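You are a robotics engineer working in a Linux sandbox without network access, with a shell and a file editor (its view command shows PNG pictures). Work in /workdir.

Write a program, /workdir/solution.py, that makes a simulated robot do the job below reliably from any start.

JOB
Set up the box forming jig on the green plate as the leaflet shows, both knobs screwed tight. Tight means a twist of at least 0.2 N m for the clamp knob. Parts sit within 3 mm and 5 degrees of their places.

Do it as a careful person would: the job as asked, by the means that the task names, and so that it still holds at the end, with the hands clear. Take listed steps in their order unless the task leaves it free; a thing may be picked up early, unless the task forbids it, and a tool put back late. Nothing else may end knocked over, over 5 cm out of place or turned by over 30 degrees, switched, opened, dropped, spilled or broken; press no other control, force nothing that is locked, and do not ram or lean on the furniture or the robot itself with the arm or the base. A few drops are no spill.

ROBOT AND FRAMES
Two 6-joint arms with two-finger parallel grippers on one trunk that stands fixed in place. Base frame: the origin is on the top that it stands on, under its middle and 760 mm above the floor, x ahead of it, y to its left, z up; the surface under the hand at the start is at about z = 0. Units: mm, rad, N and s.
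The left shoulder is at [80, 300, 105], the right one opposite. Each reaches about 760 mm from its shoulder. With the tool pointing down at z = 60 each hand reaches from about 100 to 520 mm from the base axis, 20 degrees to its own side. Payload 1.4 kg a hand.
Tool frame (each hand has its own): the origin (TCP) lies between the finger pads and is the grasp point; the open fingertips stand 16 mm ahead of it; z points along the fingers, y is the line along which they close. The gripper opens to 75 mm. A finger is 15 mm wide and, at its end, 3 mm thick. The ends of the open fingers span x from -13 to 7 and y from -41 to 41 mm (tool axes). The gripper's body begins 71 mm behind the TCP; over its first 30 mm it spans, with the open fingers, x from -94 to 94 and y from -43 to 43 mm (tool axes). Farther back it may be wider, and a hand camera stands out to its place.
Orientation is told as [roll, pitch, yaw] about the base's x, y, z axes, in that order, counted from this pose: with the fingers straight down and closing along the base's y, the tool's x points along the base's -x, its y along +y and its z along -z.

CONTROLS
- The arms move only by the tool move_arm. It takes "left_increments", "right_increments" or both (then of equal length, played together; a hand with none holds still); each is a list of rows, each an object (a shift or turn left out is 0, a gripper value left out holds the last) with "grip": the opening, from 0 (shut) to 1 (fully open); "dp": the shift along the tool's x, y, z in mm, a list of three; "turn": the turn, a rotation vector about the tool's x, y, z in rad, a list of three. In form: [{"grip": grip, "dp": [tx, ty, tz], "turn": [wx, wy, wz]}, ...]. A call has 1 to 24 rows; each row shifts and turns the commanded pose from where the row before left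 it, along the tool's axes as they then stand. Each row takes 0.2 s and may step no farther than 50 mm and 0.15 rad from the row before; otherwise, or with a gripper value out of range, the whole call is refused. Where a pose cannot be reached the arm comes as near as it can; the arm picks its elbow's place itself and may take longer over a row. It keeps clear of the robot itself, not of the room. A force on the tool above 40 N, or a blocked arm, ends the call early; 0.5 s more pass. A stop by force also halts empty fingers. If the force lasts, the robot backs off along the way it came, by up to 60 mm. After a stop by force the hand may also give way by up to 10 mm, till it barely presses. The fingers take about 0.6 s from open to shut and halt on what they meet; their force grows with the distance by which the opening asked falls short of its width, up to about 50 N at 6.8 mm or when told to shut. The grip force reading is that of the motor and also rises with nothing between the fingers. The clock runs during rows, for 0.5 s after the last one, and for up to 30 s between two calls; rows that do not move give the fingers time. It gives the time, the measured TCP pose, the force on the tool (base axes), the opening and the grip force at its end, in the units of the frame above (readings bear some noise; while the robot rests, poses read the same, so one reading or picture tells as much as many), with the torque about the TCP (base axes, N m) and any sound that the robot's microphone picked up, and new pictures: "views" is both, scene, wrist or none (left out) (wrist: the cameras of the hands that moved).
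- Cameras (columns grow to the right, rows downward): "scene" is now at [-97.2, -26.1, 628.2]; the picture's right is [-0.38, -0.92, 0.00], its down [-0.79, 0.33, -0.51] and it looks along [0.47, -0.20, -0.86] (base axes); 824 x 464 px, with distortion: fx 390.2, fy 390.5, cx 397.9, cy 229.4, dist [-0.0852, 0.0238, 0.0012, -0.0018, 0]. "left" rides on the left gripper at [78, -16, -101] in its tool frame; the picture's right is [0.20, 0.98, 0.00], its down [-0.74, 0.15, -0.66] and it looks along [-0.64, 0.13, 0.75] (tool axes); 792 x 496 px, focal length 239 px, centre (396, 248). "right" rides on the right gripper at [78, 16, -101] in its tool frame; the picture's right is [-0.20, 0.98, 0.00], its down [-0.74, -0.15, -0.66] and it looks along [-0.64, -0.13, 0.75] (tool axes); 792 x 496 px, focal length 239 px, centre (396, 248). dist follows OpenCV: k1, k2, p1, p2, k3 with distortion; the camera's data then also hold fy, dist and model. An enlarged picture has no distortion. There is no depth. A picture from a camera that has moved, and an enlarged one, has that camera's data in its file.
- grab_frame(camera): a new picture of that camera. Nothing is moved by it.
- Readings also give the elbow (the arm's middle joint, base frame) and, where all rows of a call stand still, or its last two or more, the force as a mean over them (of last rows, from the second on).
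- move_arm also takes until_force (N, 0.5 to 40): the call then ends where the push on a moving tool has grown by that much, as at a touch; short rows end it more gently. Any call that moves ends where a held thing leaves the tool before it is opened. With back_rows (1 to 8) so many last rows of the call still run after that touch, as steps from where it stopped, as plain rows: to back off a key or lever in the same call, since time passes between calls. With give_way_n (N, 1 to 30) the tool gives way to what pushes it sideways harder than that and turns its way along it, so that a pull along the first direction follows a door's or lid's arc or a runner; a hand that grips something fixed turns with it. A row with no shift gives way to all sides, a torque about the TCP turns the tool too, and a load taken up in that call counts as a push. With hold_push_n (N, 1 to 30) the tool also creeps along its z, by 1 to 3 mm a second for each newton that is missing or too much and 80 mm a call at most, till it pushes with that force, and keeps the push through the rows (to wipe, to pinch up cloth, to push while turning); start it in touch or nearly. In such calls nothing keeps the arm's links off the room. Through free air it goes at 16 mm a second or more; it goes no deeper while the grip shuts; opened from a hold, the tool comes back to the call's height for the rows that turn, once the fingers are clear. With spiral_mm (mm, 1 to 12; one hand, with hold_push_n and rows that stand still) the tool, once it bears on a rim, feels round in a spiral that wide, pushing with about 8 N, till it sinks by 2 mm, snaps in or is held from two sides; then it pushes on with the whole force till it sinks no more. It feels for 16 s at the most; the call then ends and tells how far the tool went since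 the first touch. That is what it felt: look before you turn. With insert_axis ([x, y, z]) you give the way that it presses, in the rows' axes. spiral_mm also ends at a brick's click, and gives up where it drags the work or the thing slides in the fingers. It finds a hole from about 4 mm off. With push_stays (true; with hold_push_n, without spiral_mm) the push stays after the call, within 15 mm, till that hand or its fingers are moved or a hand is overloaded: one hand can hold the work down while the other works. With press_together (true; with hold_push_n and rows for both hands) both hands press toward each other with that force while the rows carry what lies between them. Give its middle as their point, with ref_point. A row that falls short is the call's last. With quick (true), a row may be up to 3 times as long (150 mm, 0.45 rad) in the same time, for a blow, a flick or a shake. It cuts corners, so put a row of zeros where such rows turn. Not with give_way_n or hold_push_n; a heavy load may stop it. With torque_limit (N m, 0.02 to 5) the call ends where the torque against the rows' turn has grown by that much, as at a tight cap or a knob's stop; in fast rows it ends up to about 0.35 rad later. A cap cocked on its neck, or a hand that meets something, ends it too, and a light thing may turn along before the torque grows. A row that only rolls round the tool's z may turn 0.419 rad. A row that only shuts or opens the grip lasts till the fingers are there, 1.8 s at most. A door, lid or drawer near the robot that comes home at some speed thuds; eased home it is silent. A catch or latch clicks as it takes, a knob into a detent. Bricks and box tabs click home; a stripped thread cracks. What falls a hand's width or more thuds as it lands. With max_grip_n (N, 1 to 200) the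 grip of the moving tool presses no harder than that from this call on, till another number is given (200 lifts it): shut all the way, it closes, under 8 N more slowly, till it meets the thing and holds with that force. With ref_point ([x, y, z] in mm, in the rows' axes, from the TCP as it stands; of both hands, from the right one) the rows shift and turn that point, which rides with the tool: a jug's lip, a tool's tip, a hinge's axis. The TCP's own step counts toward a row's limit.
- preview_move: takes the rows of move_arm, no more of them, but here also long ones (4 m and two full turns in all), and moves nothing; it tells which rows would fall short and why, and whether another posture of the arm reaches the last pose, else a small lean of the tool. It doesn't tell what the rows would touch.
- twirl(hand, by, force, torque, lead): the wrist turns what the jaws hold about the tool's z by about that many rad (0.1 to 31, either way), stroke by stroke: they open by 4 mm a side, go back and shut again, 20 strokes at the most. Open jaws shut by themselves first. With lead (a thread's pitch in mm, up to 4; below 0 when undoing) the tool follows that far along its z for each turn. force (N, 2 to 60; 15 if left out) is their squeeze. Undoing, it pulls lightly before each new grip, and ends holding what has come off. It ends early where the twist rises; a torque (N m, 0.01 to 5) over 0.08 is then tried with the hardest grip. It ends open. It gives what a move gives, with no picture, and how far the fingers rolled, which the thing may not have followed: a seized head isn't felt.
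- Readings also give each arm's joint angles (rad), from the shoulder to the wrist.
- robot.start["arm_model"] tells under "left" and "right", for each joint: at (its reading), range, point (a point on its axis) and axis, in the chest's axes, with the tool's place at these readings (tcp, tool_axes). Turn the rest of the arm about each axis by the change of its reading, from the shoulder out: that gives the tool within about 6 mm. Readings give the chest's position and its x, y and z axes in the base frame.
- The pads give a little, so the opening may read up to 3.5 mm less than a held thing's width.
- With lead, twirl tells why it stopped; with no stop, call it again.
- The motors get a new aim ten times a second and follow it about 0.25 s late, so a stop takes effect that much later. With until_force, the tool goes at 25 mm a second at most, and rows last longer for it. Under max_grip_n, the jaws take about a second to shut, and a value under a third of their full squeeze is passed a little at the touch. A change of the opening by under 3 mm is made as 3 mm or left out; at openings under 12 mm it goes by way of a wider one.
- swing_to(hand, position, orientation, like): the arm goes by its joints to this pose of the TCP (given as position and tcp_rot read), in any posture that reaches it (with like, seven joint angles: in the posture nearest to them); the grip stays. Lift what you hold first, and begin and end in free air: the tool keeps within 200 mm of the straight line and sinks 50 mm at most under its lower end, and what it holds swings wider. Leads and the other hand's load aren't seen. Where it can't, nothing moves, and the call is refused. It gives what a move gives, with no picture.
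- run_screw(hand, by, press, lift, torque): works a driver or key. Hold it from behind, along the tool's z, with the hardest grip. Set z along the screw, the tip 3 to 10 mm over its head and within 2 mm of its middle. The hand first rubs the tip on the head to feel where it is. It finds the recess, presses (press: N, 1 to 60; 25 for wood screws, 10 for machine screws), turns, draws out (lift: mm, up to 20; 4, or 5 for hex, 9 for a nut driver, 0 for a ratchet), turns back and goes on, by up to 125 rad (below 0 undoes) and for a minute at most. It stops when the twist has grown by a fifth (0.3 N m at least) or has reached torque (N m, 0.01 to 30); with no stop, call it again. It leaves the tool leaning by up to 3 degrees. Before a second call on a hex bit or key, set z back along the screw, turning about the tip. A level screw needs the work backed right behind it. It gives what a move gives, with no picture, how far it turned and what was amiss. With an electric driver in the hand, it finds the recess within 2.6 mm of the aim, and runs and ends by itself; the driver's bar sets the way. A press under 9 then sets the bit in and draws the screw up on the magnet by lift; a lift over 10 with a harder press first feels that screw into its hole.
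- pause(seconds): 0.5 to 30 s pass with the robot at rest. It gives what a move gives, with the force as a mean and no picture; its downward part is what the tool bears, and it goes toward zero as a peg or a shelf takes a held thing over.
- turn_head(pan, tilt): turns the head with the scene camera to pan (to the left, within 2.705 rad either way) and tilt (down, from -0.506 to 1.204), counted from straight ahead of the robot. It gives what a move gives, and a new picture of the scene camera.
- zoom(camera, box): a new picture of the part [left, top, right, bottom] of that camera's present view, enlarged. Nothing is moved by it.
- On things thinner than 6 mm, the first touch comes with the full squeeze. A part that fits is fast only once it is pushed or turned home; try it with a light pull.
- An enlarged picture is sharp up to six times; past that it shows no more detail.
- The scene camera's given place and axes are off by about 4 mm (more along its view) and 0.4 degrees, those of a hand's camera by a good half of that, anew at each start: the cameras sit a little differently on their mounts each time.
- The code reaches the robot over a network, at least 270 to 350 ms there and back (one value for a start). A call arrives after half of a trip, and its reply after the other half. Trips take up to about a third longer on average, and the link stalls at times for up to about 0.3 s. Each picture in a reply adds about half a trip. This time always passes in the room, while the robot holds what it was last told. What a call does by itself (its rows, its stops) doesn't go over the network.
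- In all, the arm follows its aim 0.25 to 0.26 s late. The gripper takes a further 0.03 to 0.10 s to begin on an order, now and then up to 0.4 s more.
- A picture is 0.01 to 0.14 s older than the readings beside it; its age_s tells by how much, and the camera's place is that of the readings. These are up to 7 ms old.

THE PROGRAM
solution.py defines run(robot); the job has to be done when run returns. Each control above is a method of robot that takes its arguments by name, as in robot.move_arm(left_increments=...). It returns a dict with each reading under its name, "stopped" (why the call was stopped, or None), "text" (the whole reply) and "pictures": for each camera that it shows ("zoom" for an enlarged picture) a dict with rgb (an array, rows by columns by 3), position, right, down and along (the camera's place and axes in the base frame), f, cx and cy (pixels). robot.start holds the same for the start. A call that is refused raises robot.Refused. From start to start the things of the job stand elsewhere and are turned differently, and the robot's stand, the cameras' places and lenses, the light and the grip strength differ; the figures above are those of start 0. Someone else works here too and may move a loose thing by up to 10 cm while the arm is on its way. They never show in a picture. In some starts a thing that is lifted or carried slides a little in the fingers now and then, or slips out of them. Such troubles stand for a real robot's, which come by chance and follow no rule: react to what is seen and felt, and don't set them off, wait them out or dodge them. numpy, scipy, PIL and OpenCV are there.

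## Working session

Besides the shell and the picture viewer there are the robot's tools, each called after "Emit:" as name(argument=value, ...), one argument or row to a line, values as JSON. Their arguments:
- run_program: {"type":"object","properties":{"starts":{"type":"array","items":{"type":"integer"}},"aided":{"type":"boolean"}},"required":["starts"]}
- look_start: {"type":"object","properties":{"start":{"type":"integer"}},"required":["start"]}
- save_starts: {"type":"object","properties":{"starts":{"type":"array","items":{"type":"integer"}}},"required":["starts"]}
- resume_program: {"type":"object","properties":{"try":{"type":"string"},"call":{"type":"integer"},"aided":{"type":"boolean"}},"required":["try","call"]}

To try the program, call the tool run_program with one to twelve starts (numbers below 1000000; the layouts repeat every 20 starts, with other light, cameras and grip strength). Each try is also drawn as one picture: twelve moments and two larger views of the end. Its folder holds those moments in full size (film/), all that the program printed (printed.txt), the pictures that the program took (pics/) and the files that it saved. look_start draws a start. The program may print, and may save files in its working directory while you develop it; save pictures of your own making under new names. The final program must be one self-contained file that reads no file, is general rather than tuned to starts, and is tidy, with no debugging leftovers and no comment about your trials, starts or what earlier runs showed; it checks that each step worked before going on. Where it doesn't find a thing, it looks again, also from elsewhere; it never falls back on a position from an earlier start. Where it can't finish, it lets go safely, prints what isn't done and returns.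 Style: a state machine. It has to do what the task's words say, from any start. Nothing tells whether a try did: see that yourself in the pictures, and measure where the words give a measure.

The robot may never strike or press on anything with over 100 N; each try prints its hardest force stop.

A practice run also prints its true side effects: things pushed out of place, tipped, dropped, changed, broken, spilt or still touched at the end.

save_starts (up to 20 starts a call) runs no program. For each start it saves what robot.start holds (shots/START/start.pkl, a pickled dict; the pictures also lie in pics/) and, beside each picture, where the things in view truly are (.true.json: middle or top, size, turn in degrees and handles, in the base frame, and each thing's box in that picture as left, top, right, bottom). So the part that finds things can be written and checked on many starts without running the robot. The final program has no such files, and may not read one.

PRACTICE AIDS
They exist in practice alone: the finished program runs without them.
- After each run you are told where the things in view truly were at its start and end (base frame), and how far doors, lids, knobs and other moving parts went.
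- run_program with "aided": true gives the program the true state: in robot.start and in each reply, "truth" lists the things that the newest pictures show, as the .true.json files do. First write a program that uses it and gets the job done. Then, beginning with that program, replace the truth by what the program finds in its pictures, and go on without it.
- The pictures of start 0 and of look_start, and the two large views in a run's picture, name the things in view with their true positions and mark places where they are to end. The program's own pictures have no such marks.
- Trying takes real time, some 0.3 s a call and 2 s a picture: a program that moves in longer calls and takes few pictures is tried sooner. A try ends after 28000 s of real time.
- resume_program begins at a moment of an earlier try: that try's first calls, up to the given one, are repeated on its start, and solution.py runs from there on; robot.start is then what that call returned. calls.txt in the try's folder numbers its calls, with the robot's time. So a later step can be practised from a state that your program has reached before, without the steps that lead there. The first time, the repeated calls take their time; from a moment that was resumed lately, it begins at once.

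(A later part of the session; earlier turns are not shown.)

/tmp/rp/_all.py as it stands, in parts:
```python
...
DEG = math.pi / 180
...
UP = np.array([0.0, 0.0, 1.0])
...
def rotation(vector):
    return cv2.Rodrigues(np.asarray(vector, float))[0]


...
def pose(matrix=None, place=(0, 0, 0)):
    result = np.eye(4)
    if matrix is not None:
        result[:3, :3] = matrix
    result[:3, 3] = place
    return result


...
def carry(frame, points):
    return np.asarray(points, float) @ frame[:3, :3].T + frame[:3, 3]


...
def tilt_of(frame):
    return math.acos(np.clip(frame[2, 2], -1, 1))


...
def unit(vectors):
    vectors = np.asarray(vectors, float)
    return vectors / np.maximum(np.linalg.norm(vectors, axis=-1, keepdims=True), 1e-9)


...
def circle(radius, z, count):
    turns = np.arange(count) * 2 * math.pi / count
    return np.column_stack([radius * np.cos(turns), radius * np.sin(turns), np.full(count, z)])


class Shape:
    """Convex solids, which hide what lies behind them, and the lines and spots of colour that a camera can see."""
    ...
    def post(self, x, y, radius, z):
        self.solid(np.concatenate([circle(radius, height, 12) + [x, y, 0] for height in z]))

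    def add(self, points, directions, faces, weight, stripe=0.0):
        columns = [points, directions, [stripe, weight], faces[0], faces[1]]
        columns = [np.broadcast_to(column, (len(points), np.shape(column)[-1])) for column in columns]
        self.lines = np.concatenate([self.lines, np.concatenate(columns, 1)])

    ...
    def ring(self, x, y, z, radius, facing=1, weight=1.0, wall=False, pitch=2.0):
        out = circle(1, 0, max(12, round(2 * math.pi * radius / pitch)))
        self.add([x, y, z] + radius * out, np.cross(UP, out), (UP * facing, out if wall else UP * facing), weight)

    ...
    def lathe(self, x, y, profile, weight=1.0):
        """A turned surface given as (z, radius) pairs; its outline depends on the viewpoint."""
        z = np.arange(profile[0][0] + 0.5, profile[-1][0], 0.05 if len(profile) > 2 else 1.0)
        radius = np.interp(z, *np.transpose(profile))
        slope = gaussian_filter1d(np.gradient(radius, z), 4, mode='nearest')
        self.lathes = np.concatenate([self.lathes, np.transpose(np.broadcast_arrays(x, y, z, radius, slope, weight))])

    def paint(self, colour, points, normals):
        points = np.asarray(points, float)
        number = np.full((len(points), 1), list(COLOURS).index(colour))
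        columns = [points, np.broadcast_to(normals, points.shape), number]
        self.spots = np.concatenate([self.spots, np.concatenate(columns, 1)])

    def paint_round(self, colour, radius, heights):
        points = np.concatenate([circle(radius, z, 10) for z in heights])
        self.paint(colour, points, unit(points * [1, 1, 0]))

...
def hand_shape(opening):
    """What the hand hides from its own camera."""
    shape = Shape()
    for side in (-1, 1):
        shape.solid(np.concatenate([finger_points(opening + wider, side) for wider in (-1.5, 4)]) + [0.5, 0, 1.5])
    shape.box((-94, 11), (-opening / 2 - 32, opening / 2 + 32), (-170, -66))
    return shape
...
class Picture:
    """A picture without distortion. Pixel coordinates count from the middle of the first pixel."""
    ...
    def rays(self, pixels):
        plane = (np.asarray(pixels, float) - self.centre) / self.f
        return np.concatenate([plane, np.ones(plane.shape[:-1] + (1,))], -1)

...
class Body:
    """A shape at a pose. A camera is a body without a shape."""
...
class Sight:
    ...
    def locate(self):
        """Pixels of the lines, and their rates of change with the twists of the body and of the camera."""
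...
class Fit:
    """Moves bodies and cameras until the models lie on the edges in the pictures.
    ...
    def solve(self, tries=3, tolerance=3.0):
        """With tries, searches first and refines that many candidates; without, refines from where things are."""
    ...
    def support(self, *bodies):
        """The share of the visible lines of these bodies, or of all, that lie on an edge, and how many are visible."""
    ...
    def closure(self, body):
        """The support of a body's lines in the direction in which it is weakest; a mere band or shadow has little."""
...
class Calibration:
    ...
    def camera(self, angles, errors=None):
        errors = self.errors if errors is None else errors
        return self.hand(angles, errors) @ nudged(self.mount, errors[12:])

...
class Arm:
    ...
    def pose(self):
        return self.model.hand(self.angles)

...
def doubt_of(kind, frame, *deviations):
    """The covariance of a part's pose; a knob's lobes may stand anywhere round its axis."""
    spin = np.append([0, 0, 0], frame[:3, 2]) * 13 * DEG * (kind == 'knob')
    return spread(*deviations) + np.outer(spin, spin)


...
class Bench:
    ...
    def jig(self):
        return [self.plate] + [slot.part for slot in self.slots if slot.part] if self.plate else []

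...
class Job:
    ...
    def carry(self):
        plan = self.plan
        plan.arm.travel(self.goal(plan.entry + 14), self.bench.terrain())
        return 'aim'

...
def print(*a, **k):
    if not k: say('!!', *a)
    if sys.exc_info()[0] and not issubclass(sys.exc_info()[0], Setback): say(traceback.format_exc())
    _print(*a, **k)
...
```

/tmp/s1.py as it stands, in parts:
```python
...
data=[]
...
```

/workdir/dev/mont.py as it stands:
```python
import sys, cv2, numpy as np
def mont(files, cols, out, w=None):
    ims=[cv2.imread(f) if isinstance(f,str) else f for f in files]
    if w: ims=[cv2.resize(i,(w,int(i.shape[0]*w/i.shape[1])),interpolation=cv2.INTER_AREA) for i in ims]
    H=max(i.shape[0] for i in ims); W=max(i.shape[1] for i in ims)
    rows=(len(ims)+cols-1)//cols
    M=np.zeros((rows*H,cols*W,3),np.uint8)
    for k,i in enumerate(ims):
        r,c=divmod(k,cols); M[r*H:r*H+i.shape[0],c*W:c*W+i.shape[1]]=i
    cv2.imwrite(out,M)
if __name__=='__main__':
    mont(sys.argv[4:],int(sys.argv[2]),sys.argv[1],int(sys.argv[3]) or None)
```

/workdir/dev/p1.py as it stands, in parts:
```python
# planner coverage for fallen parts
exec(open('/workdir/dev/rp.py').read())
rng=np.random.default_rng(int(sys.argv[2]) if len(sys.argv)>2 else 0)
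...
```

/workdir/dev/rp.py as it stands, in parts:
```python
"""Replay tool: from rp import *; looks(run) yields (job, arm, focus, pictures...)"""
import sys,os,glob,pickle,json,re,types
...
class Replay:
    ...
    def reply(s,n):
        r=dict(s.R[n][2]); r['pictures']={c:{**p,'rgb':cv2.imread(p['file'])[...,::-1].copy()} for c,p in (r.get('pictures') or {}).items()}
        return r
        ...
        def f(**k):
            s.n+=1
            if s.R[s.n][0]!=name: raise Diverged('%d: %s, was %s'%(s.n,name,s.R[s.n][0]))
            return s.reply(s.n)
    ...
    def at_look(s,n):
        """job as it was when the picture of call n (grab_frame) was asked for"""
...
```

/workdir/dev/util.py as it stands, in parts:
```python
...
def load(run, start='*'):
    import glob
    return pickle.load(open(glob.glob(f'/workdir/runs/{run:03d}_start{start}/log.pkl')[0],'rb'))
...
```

View /workdir/out/a.png

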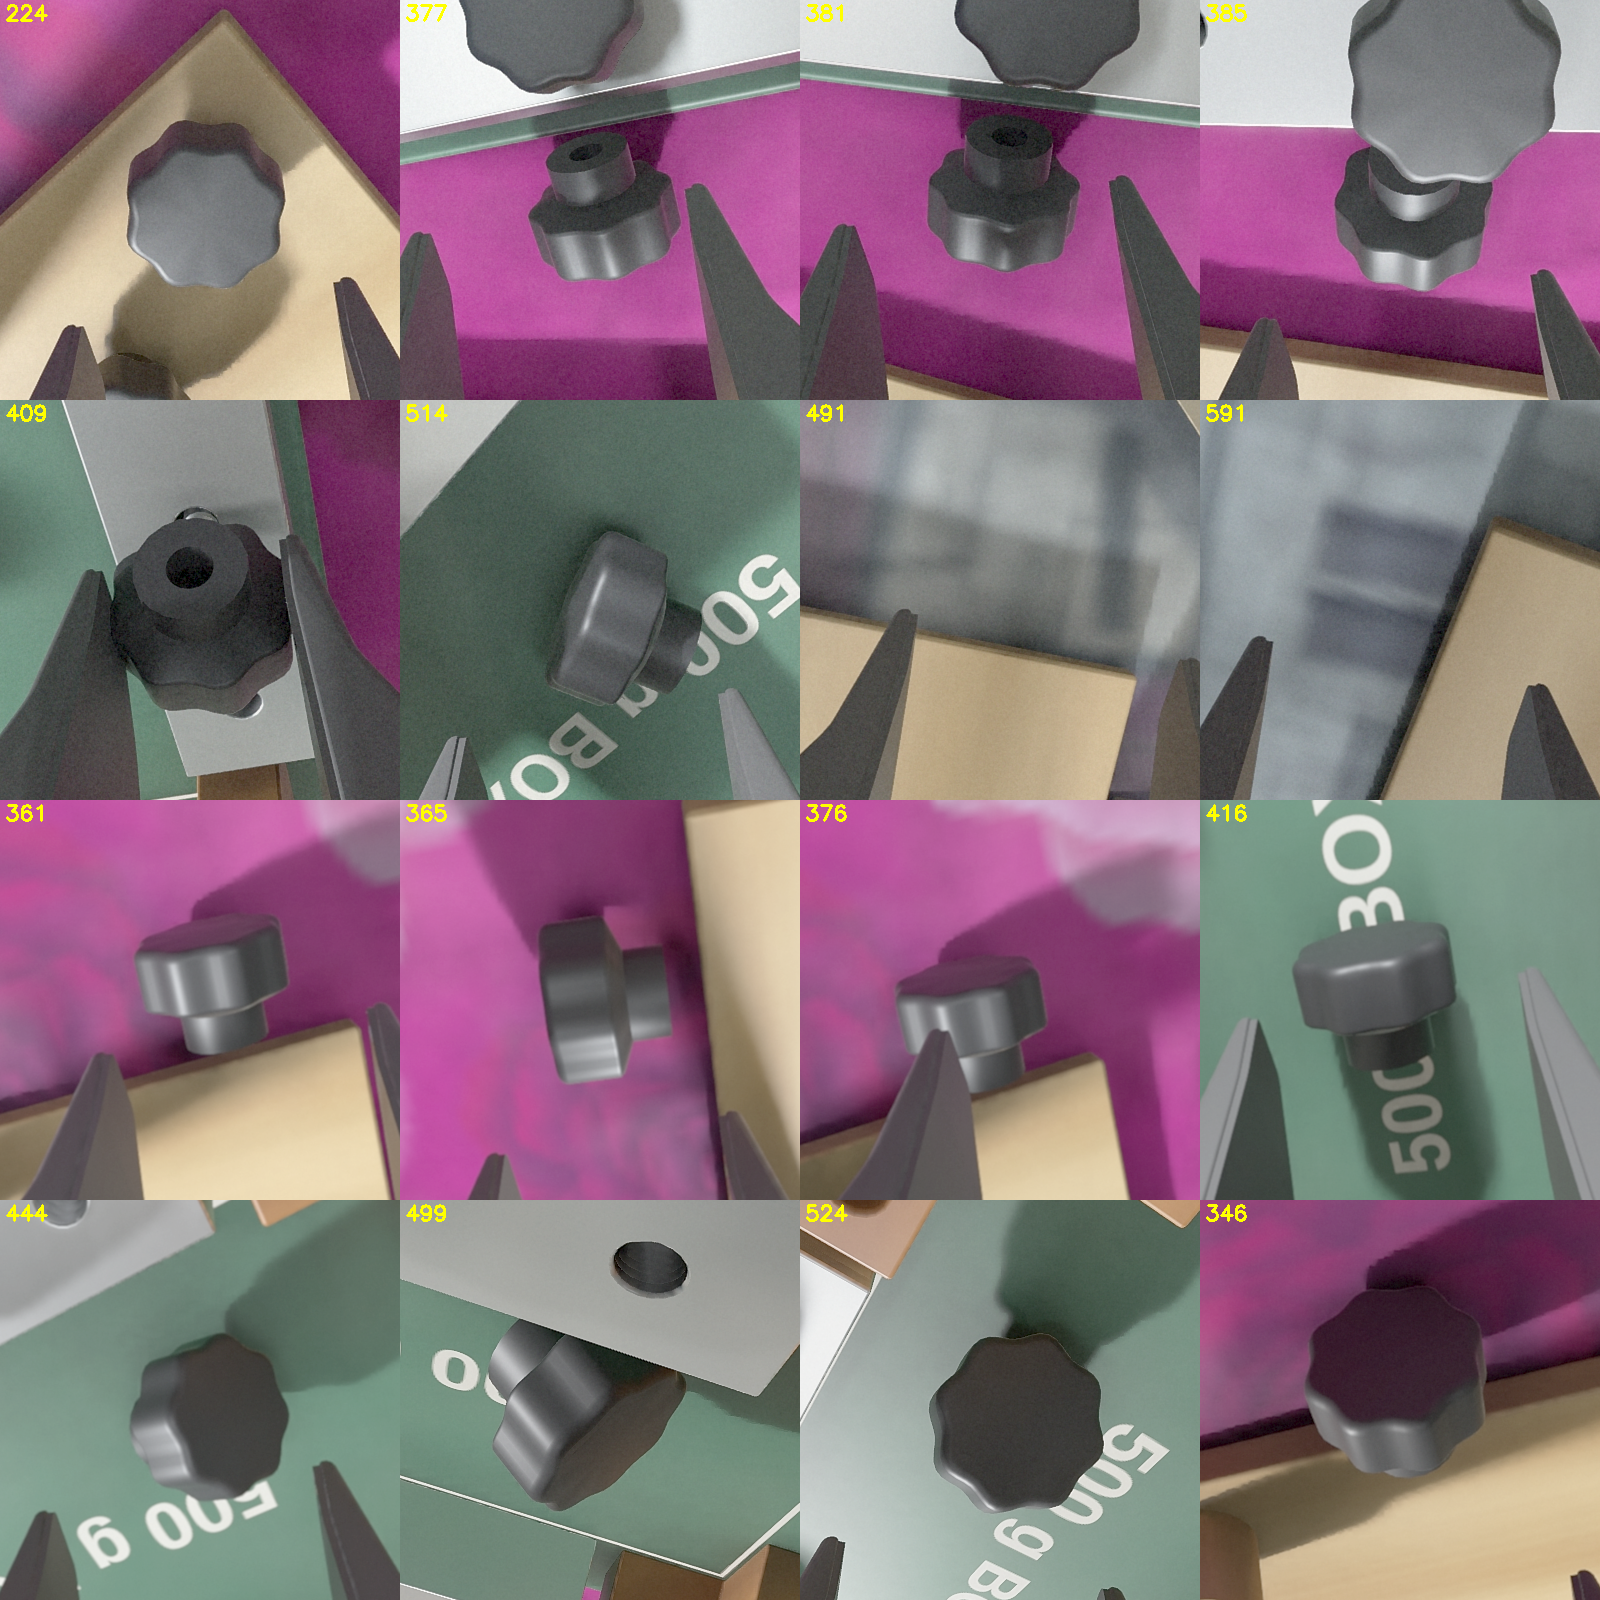

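```bash
cd /workdir; cat > dev/knobfit.py <<'E'
exec(open('/workdir/dev/rp.py').read())
def knob2(rb=7.3,zb=8.5,zl=9.0,zt=20.2,R=12.92,A=0.6,rh=3.0,Rt=12.92,z0=0.0,Rs=13.2,wl=0.7,sides=0.0):
    shape = Shape()
    shape.post(0, 0, 12, (zl+.3, 20)); shape.post(0, 0, rb-.5, (0.2, zl+.3))
    turns = np.arange(48) * math.pi / 24
    out = np.stack([np.cos(turns), np.sin(turns), 0 * turns], 1)
    for z, facing, weight, r in ((zt, 1, 1.0, Rt), (zl, -1, wl, R)):
        radius = r - A * np.cos(8 * turns)
        way = unit(np.cross(UP, out) * radius[:, None] + out * (8*A * np.sin(8 * turns))[:, None])
        shape.add(out * radius[:, None] + UP * z, way, (UP * facing, np.cross(way, UP)), weight)
    shape.lathe(0, 0, [(0, rb), (zb, rb)])
    shape.lathe(0, 0, [(zl+1, Rs), (19, Rs)], 0.6)
    shape.ring(0, 0, z0, rb, -1, wall=True)
    shape.ring(0, 0, z0, rh, -1, pitch=1.2)
    shape.paint('dark', np.concatenate([circle(10.5, 20.2, 10), circle(5, 20.2, 4)]), UP)
    shape.paint('dark', np.concatenate([circle(11, zl, 8), circle(5, 0, 6)]), -UP)
    shape.paint_round('dark', 12.5, [14]); shape.paint_round('dark', rb, [2])
    return shape
def zoomed(R,n):
    j,a=R.at_look(n); cam=Body(None,a.model.camera(a.angles)); pic=Picture(R.reply(n)['pictures']['zoom'])
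    return j,a,cam,pic
def draw(fit,label=''):
    pic=fit.views[0][0]; im=(255*(pic.rgb[...,::-1]/255.)**0.6).astype(np.uint8).copy()
    c=None
    for s in fit.sights:
        px=s.locate()[0]; c=px.mean(0).astype(int)
        for p,u in zip(px,s.sure): cv2.circle(im,tuple((p*16).round().astype(int)),16,(0,255,0) if u>.5 else (0,0,255),-1,cv2.LINE_AA,4)
    c=np.clip(c if c is not None else pic.size//2,150,pic.size-150); im=im[c[1]-150:c[1]+150,c[0]-150:c[0]+150].copy()
    cv2.putText(im,label,(3,14),0,.45,(0,255,255),1); return im
E
cat > /tmp/k1.py <<'E'
exec(open('/workdir/dev/knobfit.py').read())
S=knob2(); ims=[]; data=[]
for run,ns,tilts in(('024_start104',(224,227,247),[0]),('024_start104',(377,381,385,388),[180]),('024_start104',(514,),[90]),('023_start115',(361,365,376,379,416,421,424),[90]),('023_start115',(444,499,524,528),[50]),('023_start98',(346,349),[90]),('023_start118',(304,308),[90]),('023_start98',(372,),[0])):
    R=Replay(run)
    for n in ns:
        j,a,cam,pic=zoomed(R,n); hand=Body(hand_shape(a.width),a.pose); known=j.bench.jig()+[hand]
        p=j.plan.part; c=carry(p.pose,[0,0,10]); best=None
        for t in tilts:
          for yaw in (range(0,360,30) if t%180 else [0]):
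            for sp in (0,22):
                fr=pose(rotation([0,0,yaw*DEG])@rotation([0,t*DEG,0])@rotation([0,0,sp*DEG])); fr[:3,3]=c-fr[:3,:3]@[0,0,10]
                b=Body(S,fr); f=Fit([(pic,cam)],[b],{b:doubt_of('knob',fr,4,5,6,10)},known).solve(2)
                if best is None or f.score>best.score: best=f
        b=best.bodies[0]
        ims.append(draw(best,'%d t%.0f s%.2f c%.2f z%.0f'%(n,tilt_of(b.pose)/DEG,best.support()[0],best.closure(b),carry(b.pose,S.corners)[:,2].min())))
        data.append((run,n,pic.rgb,pic.f,pic.centre,cam.pose,b.pose,a.pose,a.width))
pickle.dump(data,open('/tmp/knobdata.pkl','wb'))
mont(ims,6,'/workdir/out/a.png')
E
time python3 /tmp/k1.py
```

```text
real	0m11.946s
user	0m23.142s
sys	0m0.132s
```

View /workdir/out/a.png

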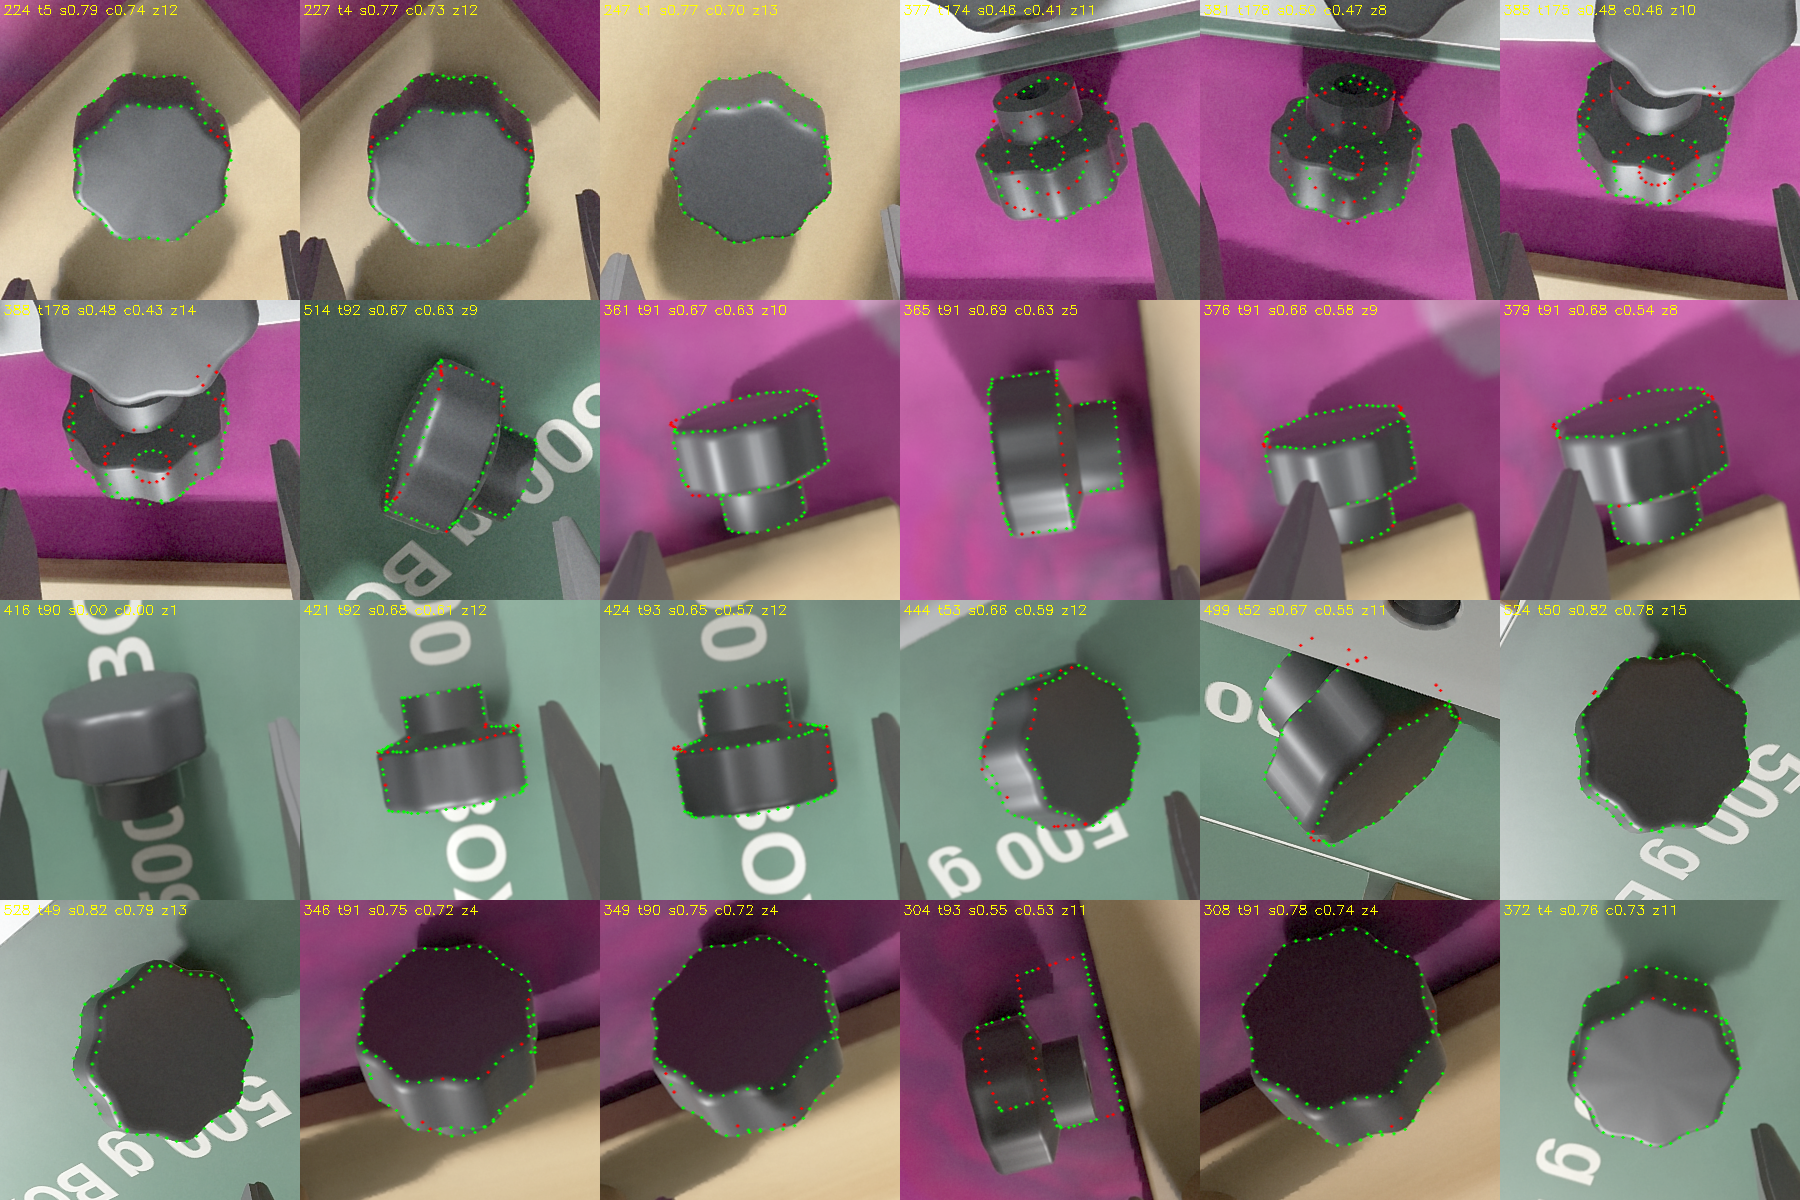

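```bash
cd /workdir; sed -i "s/(377,381,385,388),\[180\]/(377,381,385,388),[90,50]/; s/(361,365,376,379,416,421,424)/(361,365,376,379,421,424)/; s/(304,308)/(308,312)/" /tmp/k1.py; python3 /tmp/k1.py; cat > /tmp/k2.py <<'E'
exec(open('/workdir/dev/knobfit.py').read())
data=pickle.load(open('/tmp/knobdata.pkl','rb')); V=[]
for run,n,rgb,f,c,cam,bp,hp,w in data:
    pic=Picture({'rgb':rgb,'f':f,'cx':c[0]+.5,'cy':c[1]+.5,'right':cam[:3,0],'down':cam[:3,1],'along':cam[:3,2],'position':cam[:3,3]})
    V.append([n,pic,Body(None,cam),bp,Body(hand_shape(w),hp)])
def ev(P,keep=False):
    S=knob2(**P); t=[]
    for v in V:
        if v[0] in(385,388,499): continue
        b=Body(S,v[3]); f=Fit([(v[1],v[2])],[b],{b:doubt_of('knob',v[3],3,4,4,6)},[v[4]]).solve(0)
        tot=0
        for s in f.sights:
            px=s.locate()[0]; gap=s.found-((px-s.pixels)*s.normal).sum(1)[:,None]
            tot=((s.strength*np.exp(-.5*(gap/1.2)**2)).max(1)*s.weight).sum()/s.weight.sum()
        t.append(tot)
        if keep: v[3]=b.pose
    return np.mean(t)
P=dict(rb=7.3,zl=9.0,R=12.92,A=0.6,rh=3.0,Rt=12.92,z0=0.0,Rs=13.2,zb=8.5)
for it in range(3):
    ev(P,True)
    for k,st in(('rb',.2),('zl',.4),('R',.2),('A',.1),('rh',.2),('z0',.3),('Rs',.2),('Rt',.15),('zb',.7)):
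        r=[ev({**P,k:P[k]+i*st}) for i in(-2,-1,0,1,2)]; P[k]=round(P[k]+(np.argmax(r)-2)*st,2)
        if it==2: print(k,P[k],np.round(np.array(r)*100,1))
    print(P)
E
time python3 /tmp/k2.py
```

```text
{'rb': 7.5, 'zl': 9.4, 'R': 13.12, 'A': 0.6, 'rh': 2.6, 'Rt': 12.77, 'z0': 0.3, 'Rs': 13.2, 'zb': 7.1}
{'rb': 7.5, 'zl': 9.4, 'R': 13.12, 'A': 0.6, 'rh': 2.2, 'Rt': 12.77, 'z0': 0.3, 'Rs': 13.4, 'zb': 7.1}
rb 7.5 [49.9 50.3 51.5 50.6 49.7]
zl 9.4 [49.  49.6 51.5 51.  49.8]
R 13.12 [50.7 51.2 51.5 51.  49.6]
A 0.6 [47.7 50.2 51.5 51.3 48.8]
rh 1.8 [51.5 51.5 51.5 51.5 51.5]
z0 0.0 [50.1 51.5 51.5 50.5 48.5]
Rs 13.4 [50.5 51.  51.5 51.2 50.6]
Rt 12.62 [51.2 51.5 51.5 50.8 50.2]
zb 7.1 [51.2 51.2 51.5 51.2 51.2]
{'rb': 7.5, 'zl': 9.4, 'R': 13.12, 'A': 0.6, 'rh': 1.8, 'Rt': 12.62, 'z0': 0.0, 'Rs': 13.4, 'zb': 7.1}
real	0m28.035s
user	0m27.988s
sys	0m0.108s
```

View /workdir/out/a.png

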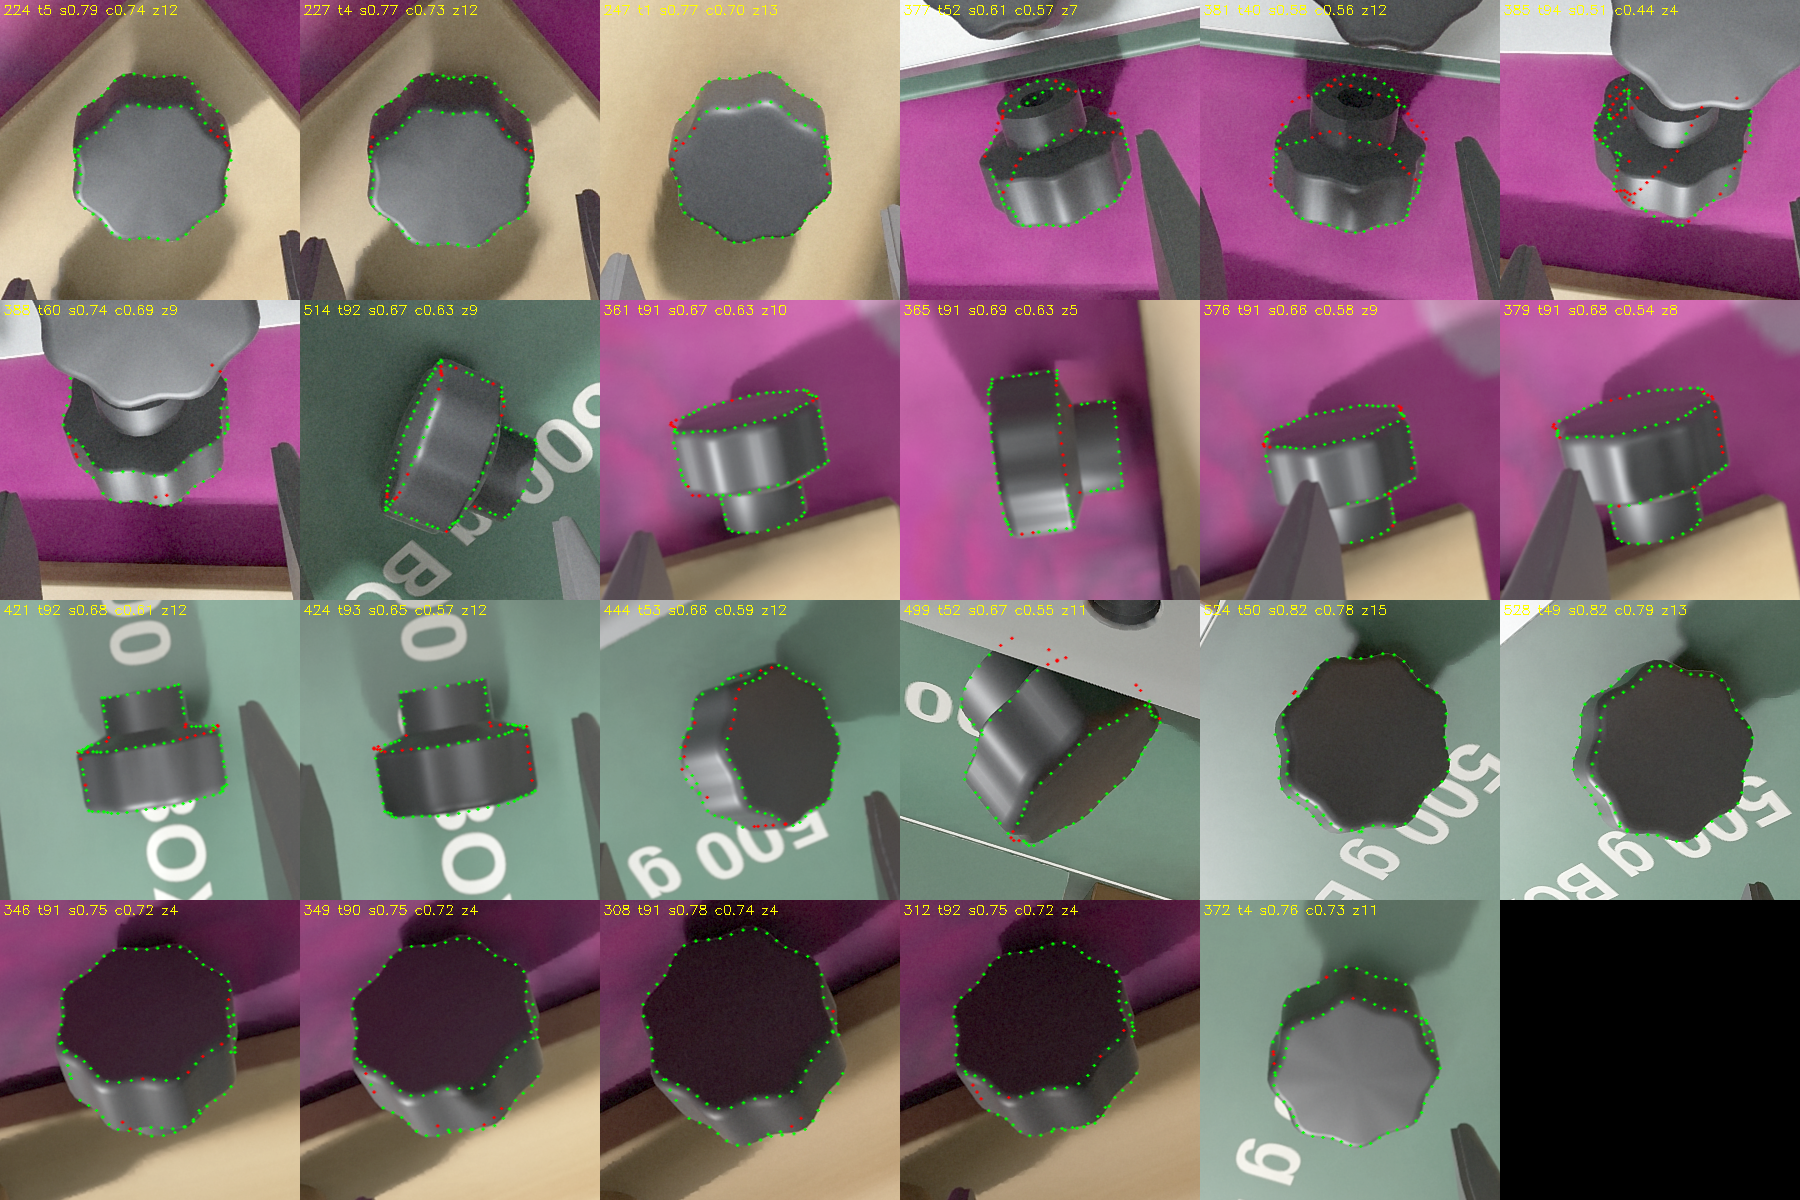

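```bash
cd /workdir; cat > /tmp/k3.py <<'E'
exec(open('/workdir/dev/knobfit.py').read())
S=knob2(rb=7.5,zl=9.4,R=13.1,Rt=12.75,Rs=13.3,rh=3.0,zb=7.5); ims=[]
R=Replay('024_start104'); data=pickle.load(open('/tmp/knobdata.pkl','rb'))
for n,px in((377,(400,258)),(381,(402,248)),(385,(408,250)),(388,None)):
    j,a,cam,pic=zoomed(R,n); hand=Body(hand_shape(a.width),a.pose); known=j.bench.jig()+[hand]; res=[]
    if px: ray=cam.pose[:3,:3]@pic.rays(px); c=cam.pose[:3,3]+ray*(14-cam.pose[2,3])/ray[2]
    for t in(0,50,90,130,180):
        best=None
        for yaw in range(0,360,30):
            for sp in (0,22):
                fr=pose(rotation([0,0,yaw*DEG])@rotation([0,t*DEG,0])@rotation([0,0,sp*DEG])); fr[:3,3]=c-fr[:3,:3]@[0,0,12]
                b=Body(S,fr); f=Fit([(pic,cam)],[b],{b:doubt_of('knob',fr,3,4,4,10)},known).solve(2)
                if best is None or f.score>best.score: best=f
        b=best.bodies[0]
        ims.append(draw(best,'%d t%.0f s%.2f c%.2f z%.0f sc%.0f'%(n,tilt_of(b.pose)/DEG,best.support()[0],best.closure(b),carry(b.pose,S.corners)[:,2].min(),best.score)))
        if t==90: data=[d for d in data if d[1]!=n]+[('024_start104',n,pic.rgb,pic.f,pic.centre,cam.pose,b.pose,a.pose,a.width)]
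pickle.dump(data,open('/tmp/knobdata.pkl','wb'))
mont(ims,5,'/workdir/out/a.png')
E
python3 /tmp/k3.py
```

```text
(no output)
```

View /workdir/out/a.png

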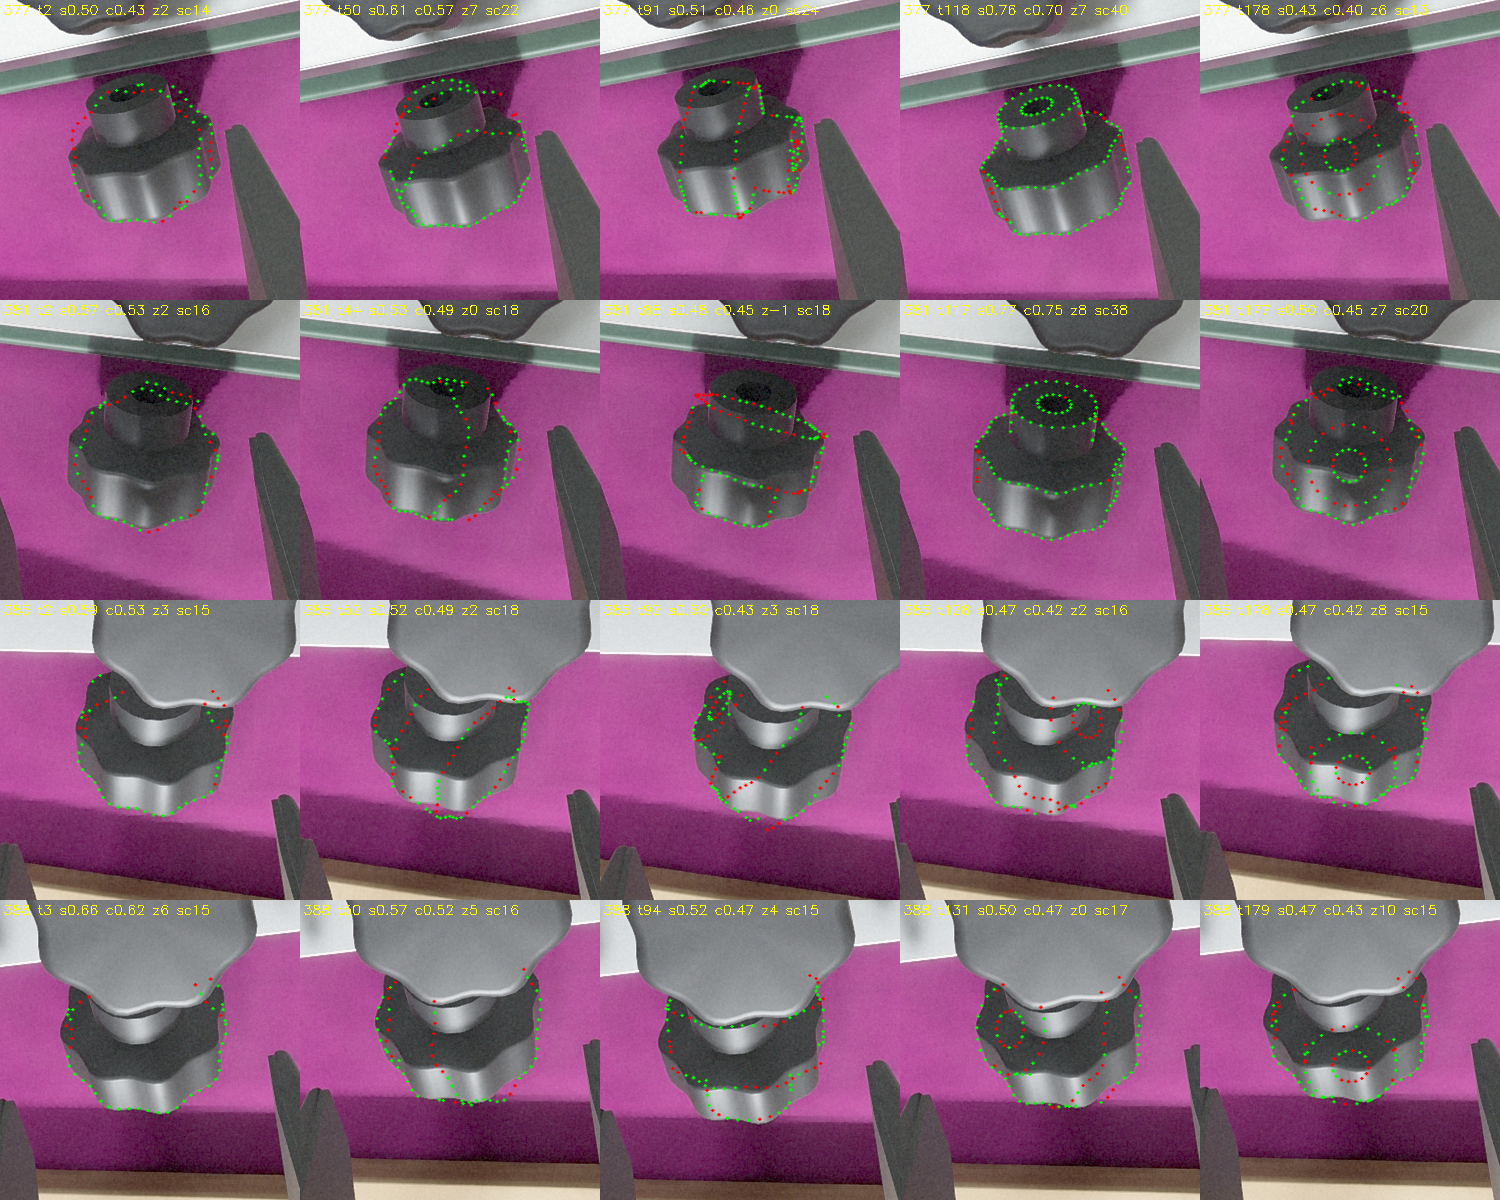

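```bash
cd /workdir && ls && wc -l src/* && cat build.sh && ls runs | tail -20
```

```text
build.sh
dev
log.txt
out
pics
runs
shots
solution.py
src
src_v018
src_v021
src_v023
start0
   118 src/a_geom.py
   294 src/b_shapes.py
   330 src/c_fit.py
   117 src/d_arm.py
   176 src/e_motion.py
   191 src/f_find.py
   142 src/g_plan.py
   303 src/h_bench.py
   365 src/i_job.py
  2036 total
#!/bin/bash
# build.sh [run call [experiment]]   |   build.sh final
cd /workdir
if [ "$1" = final ]; then cat src/[a-z]_*.py > solution.py; exit; fi
{ cat src/[a-z]_*.py dev/dev.py
  if [ -n "$2" ]; then echo "RESUME = ('$1', $2)"; else echo "RESUME = None"; fi
  if [ -n "$3" ]; then echo "EXPERIMENT = True"; cat dev/$3.py; else echo "EXPERIMENT = False"; fi
} > solution.py
021_start92
021_start95
021_start97
022_start95
023_start115
023_start118
023_start135
023_start80
023_start83
023_start90
023_start93
023_start98
024_start101
024_start102
024_start104
024_start107
024_start108
024_start111
024_start112
024_start114
```

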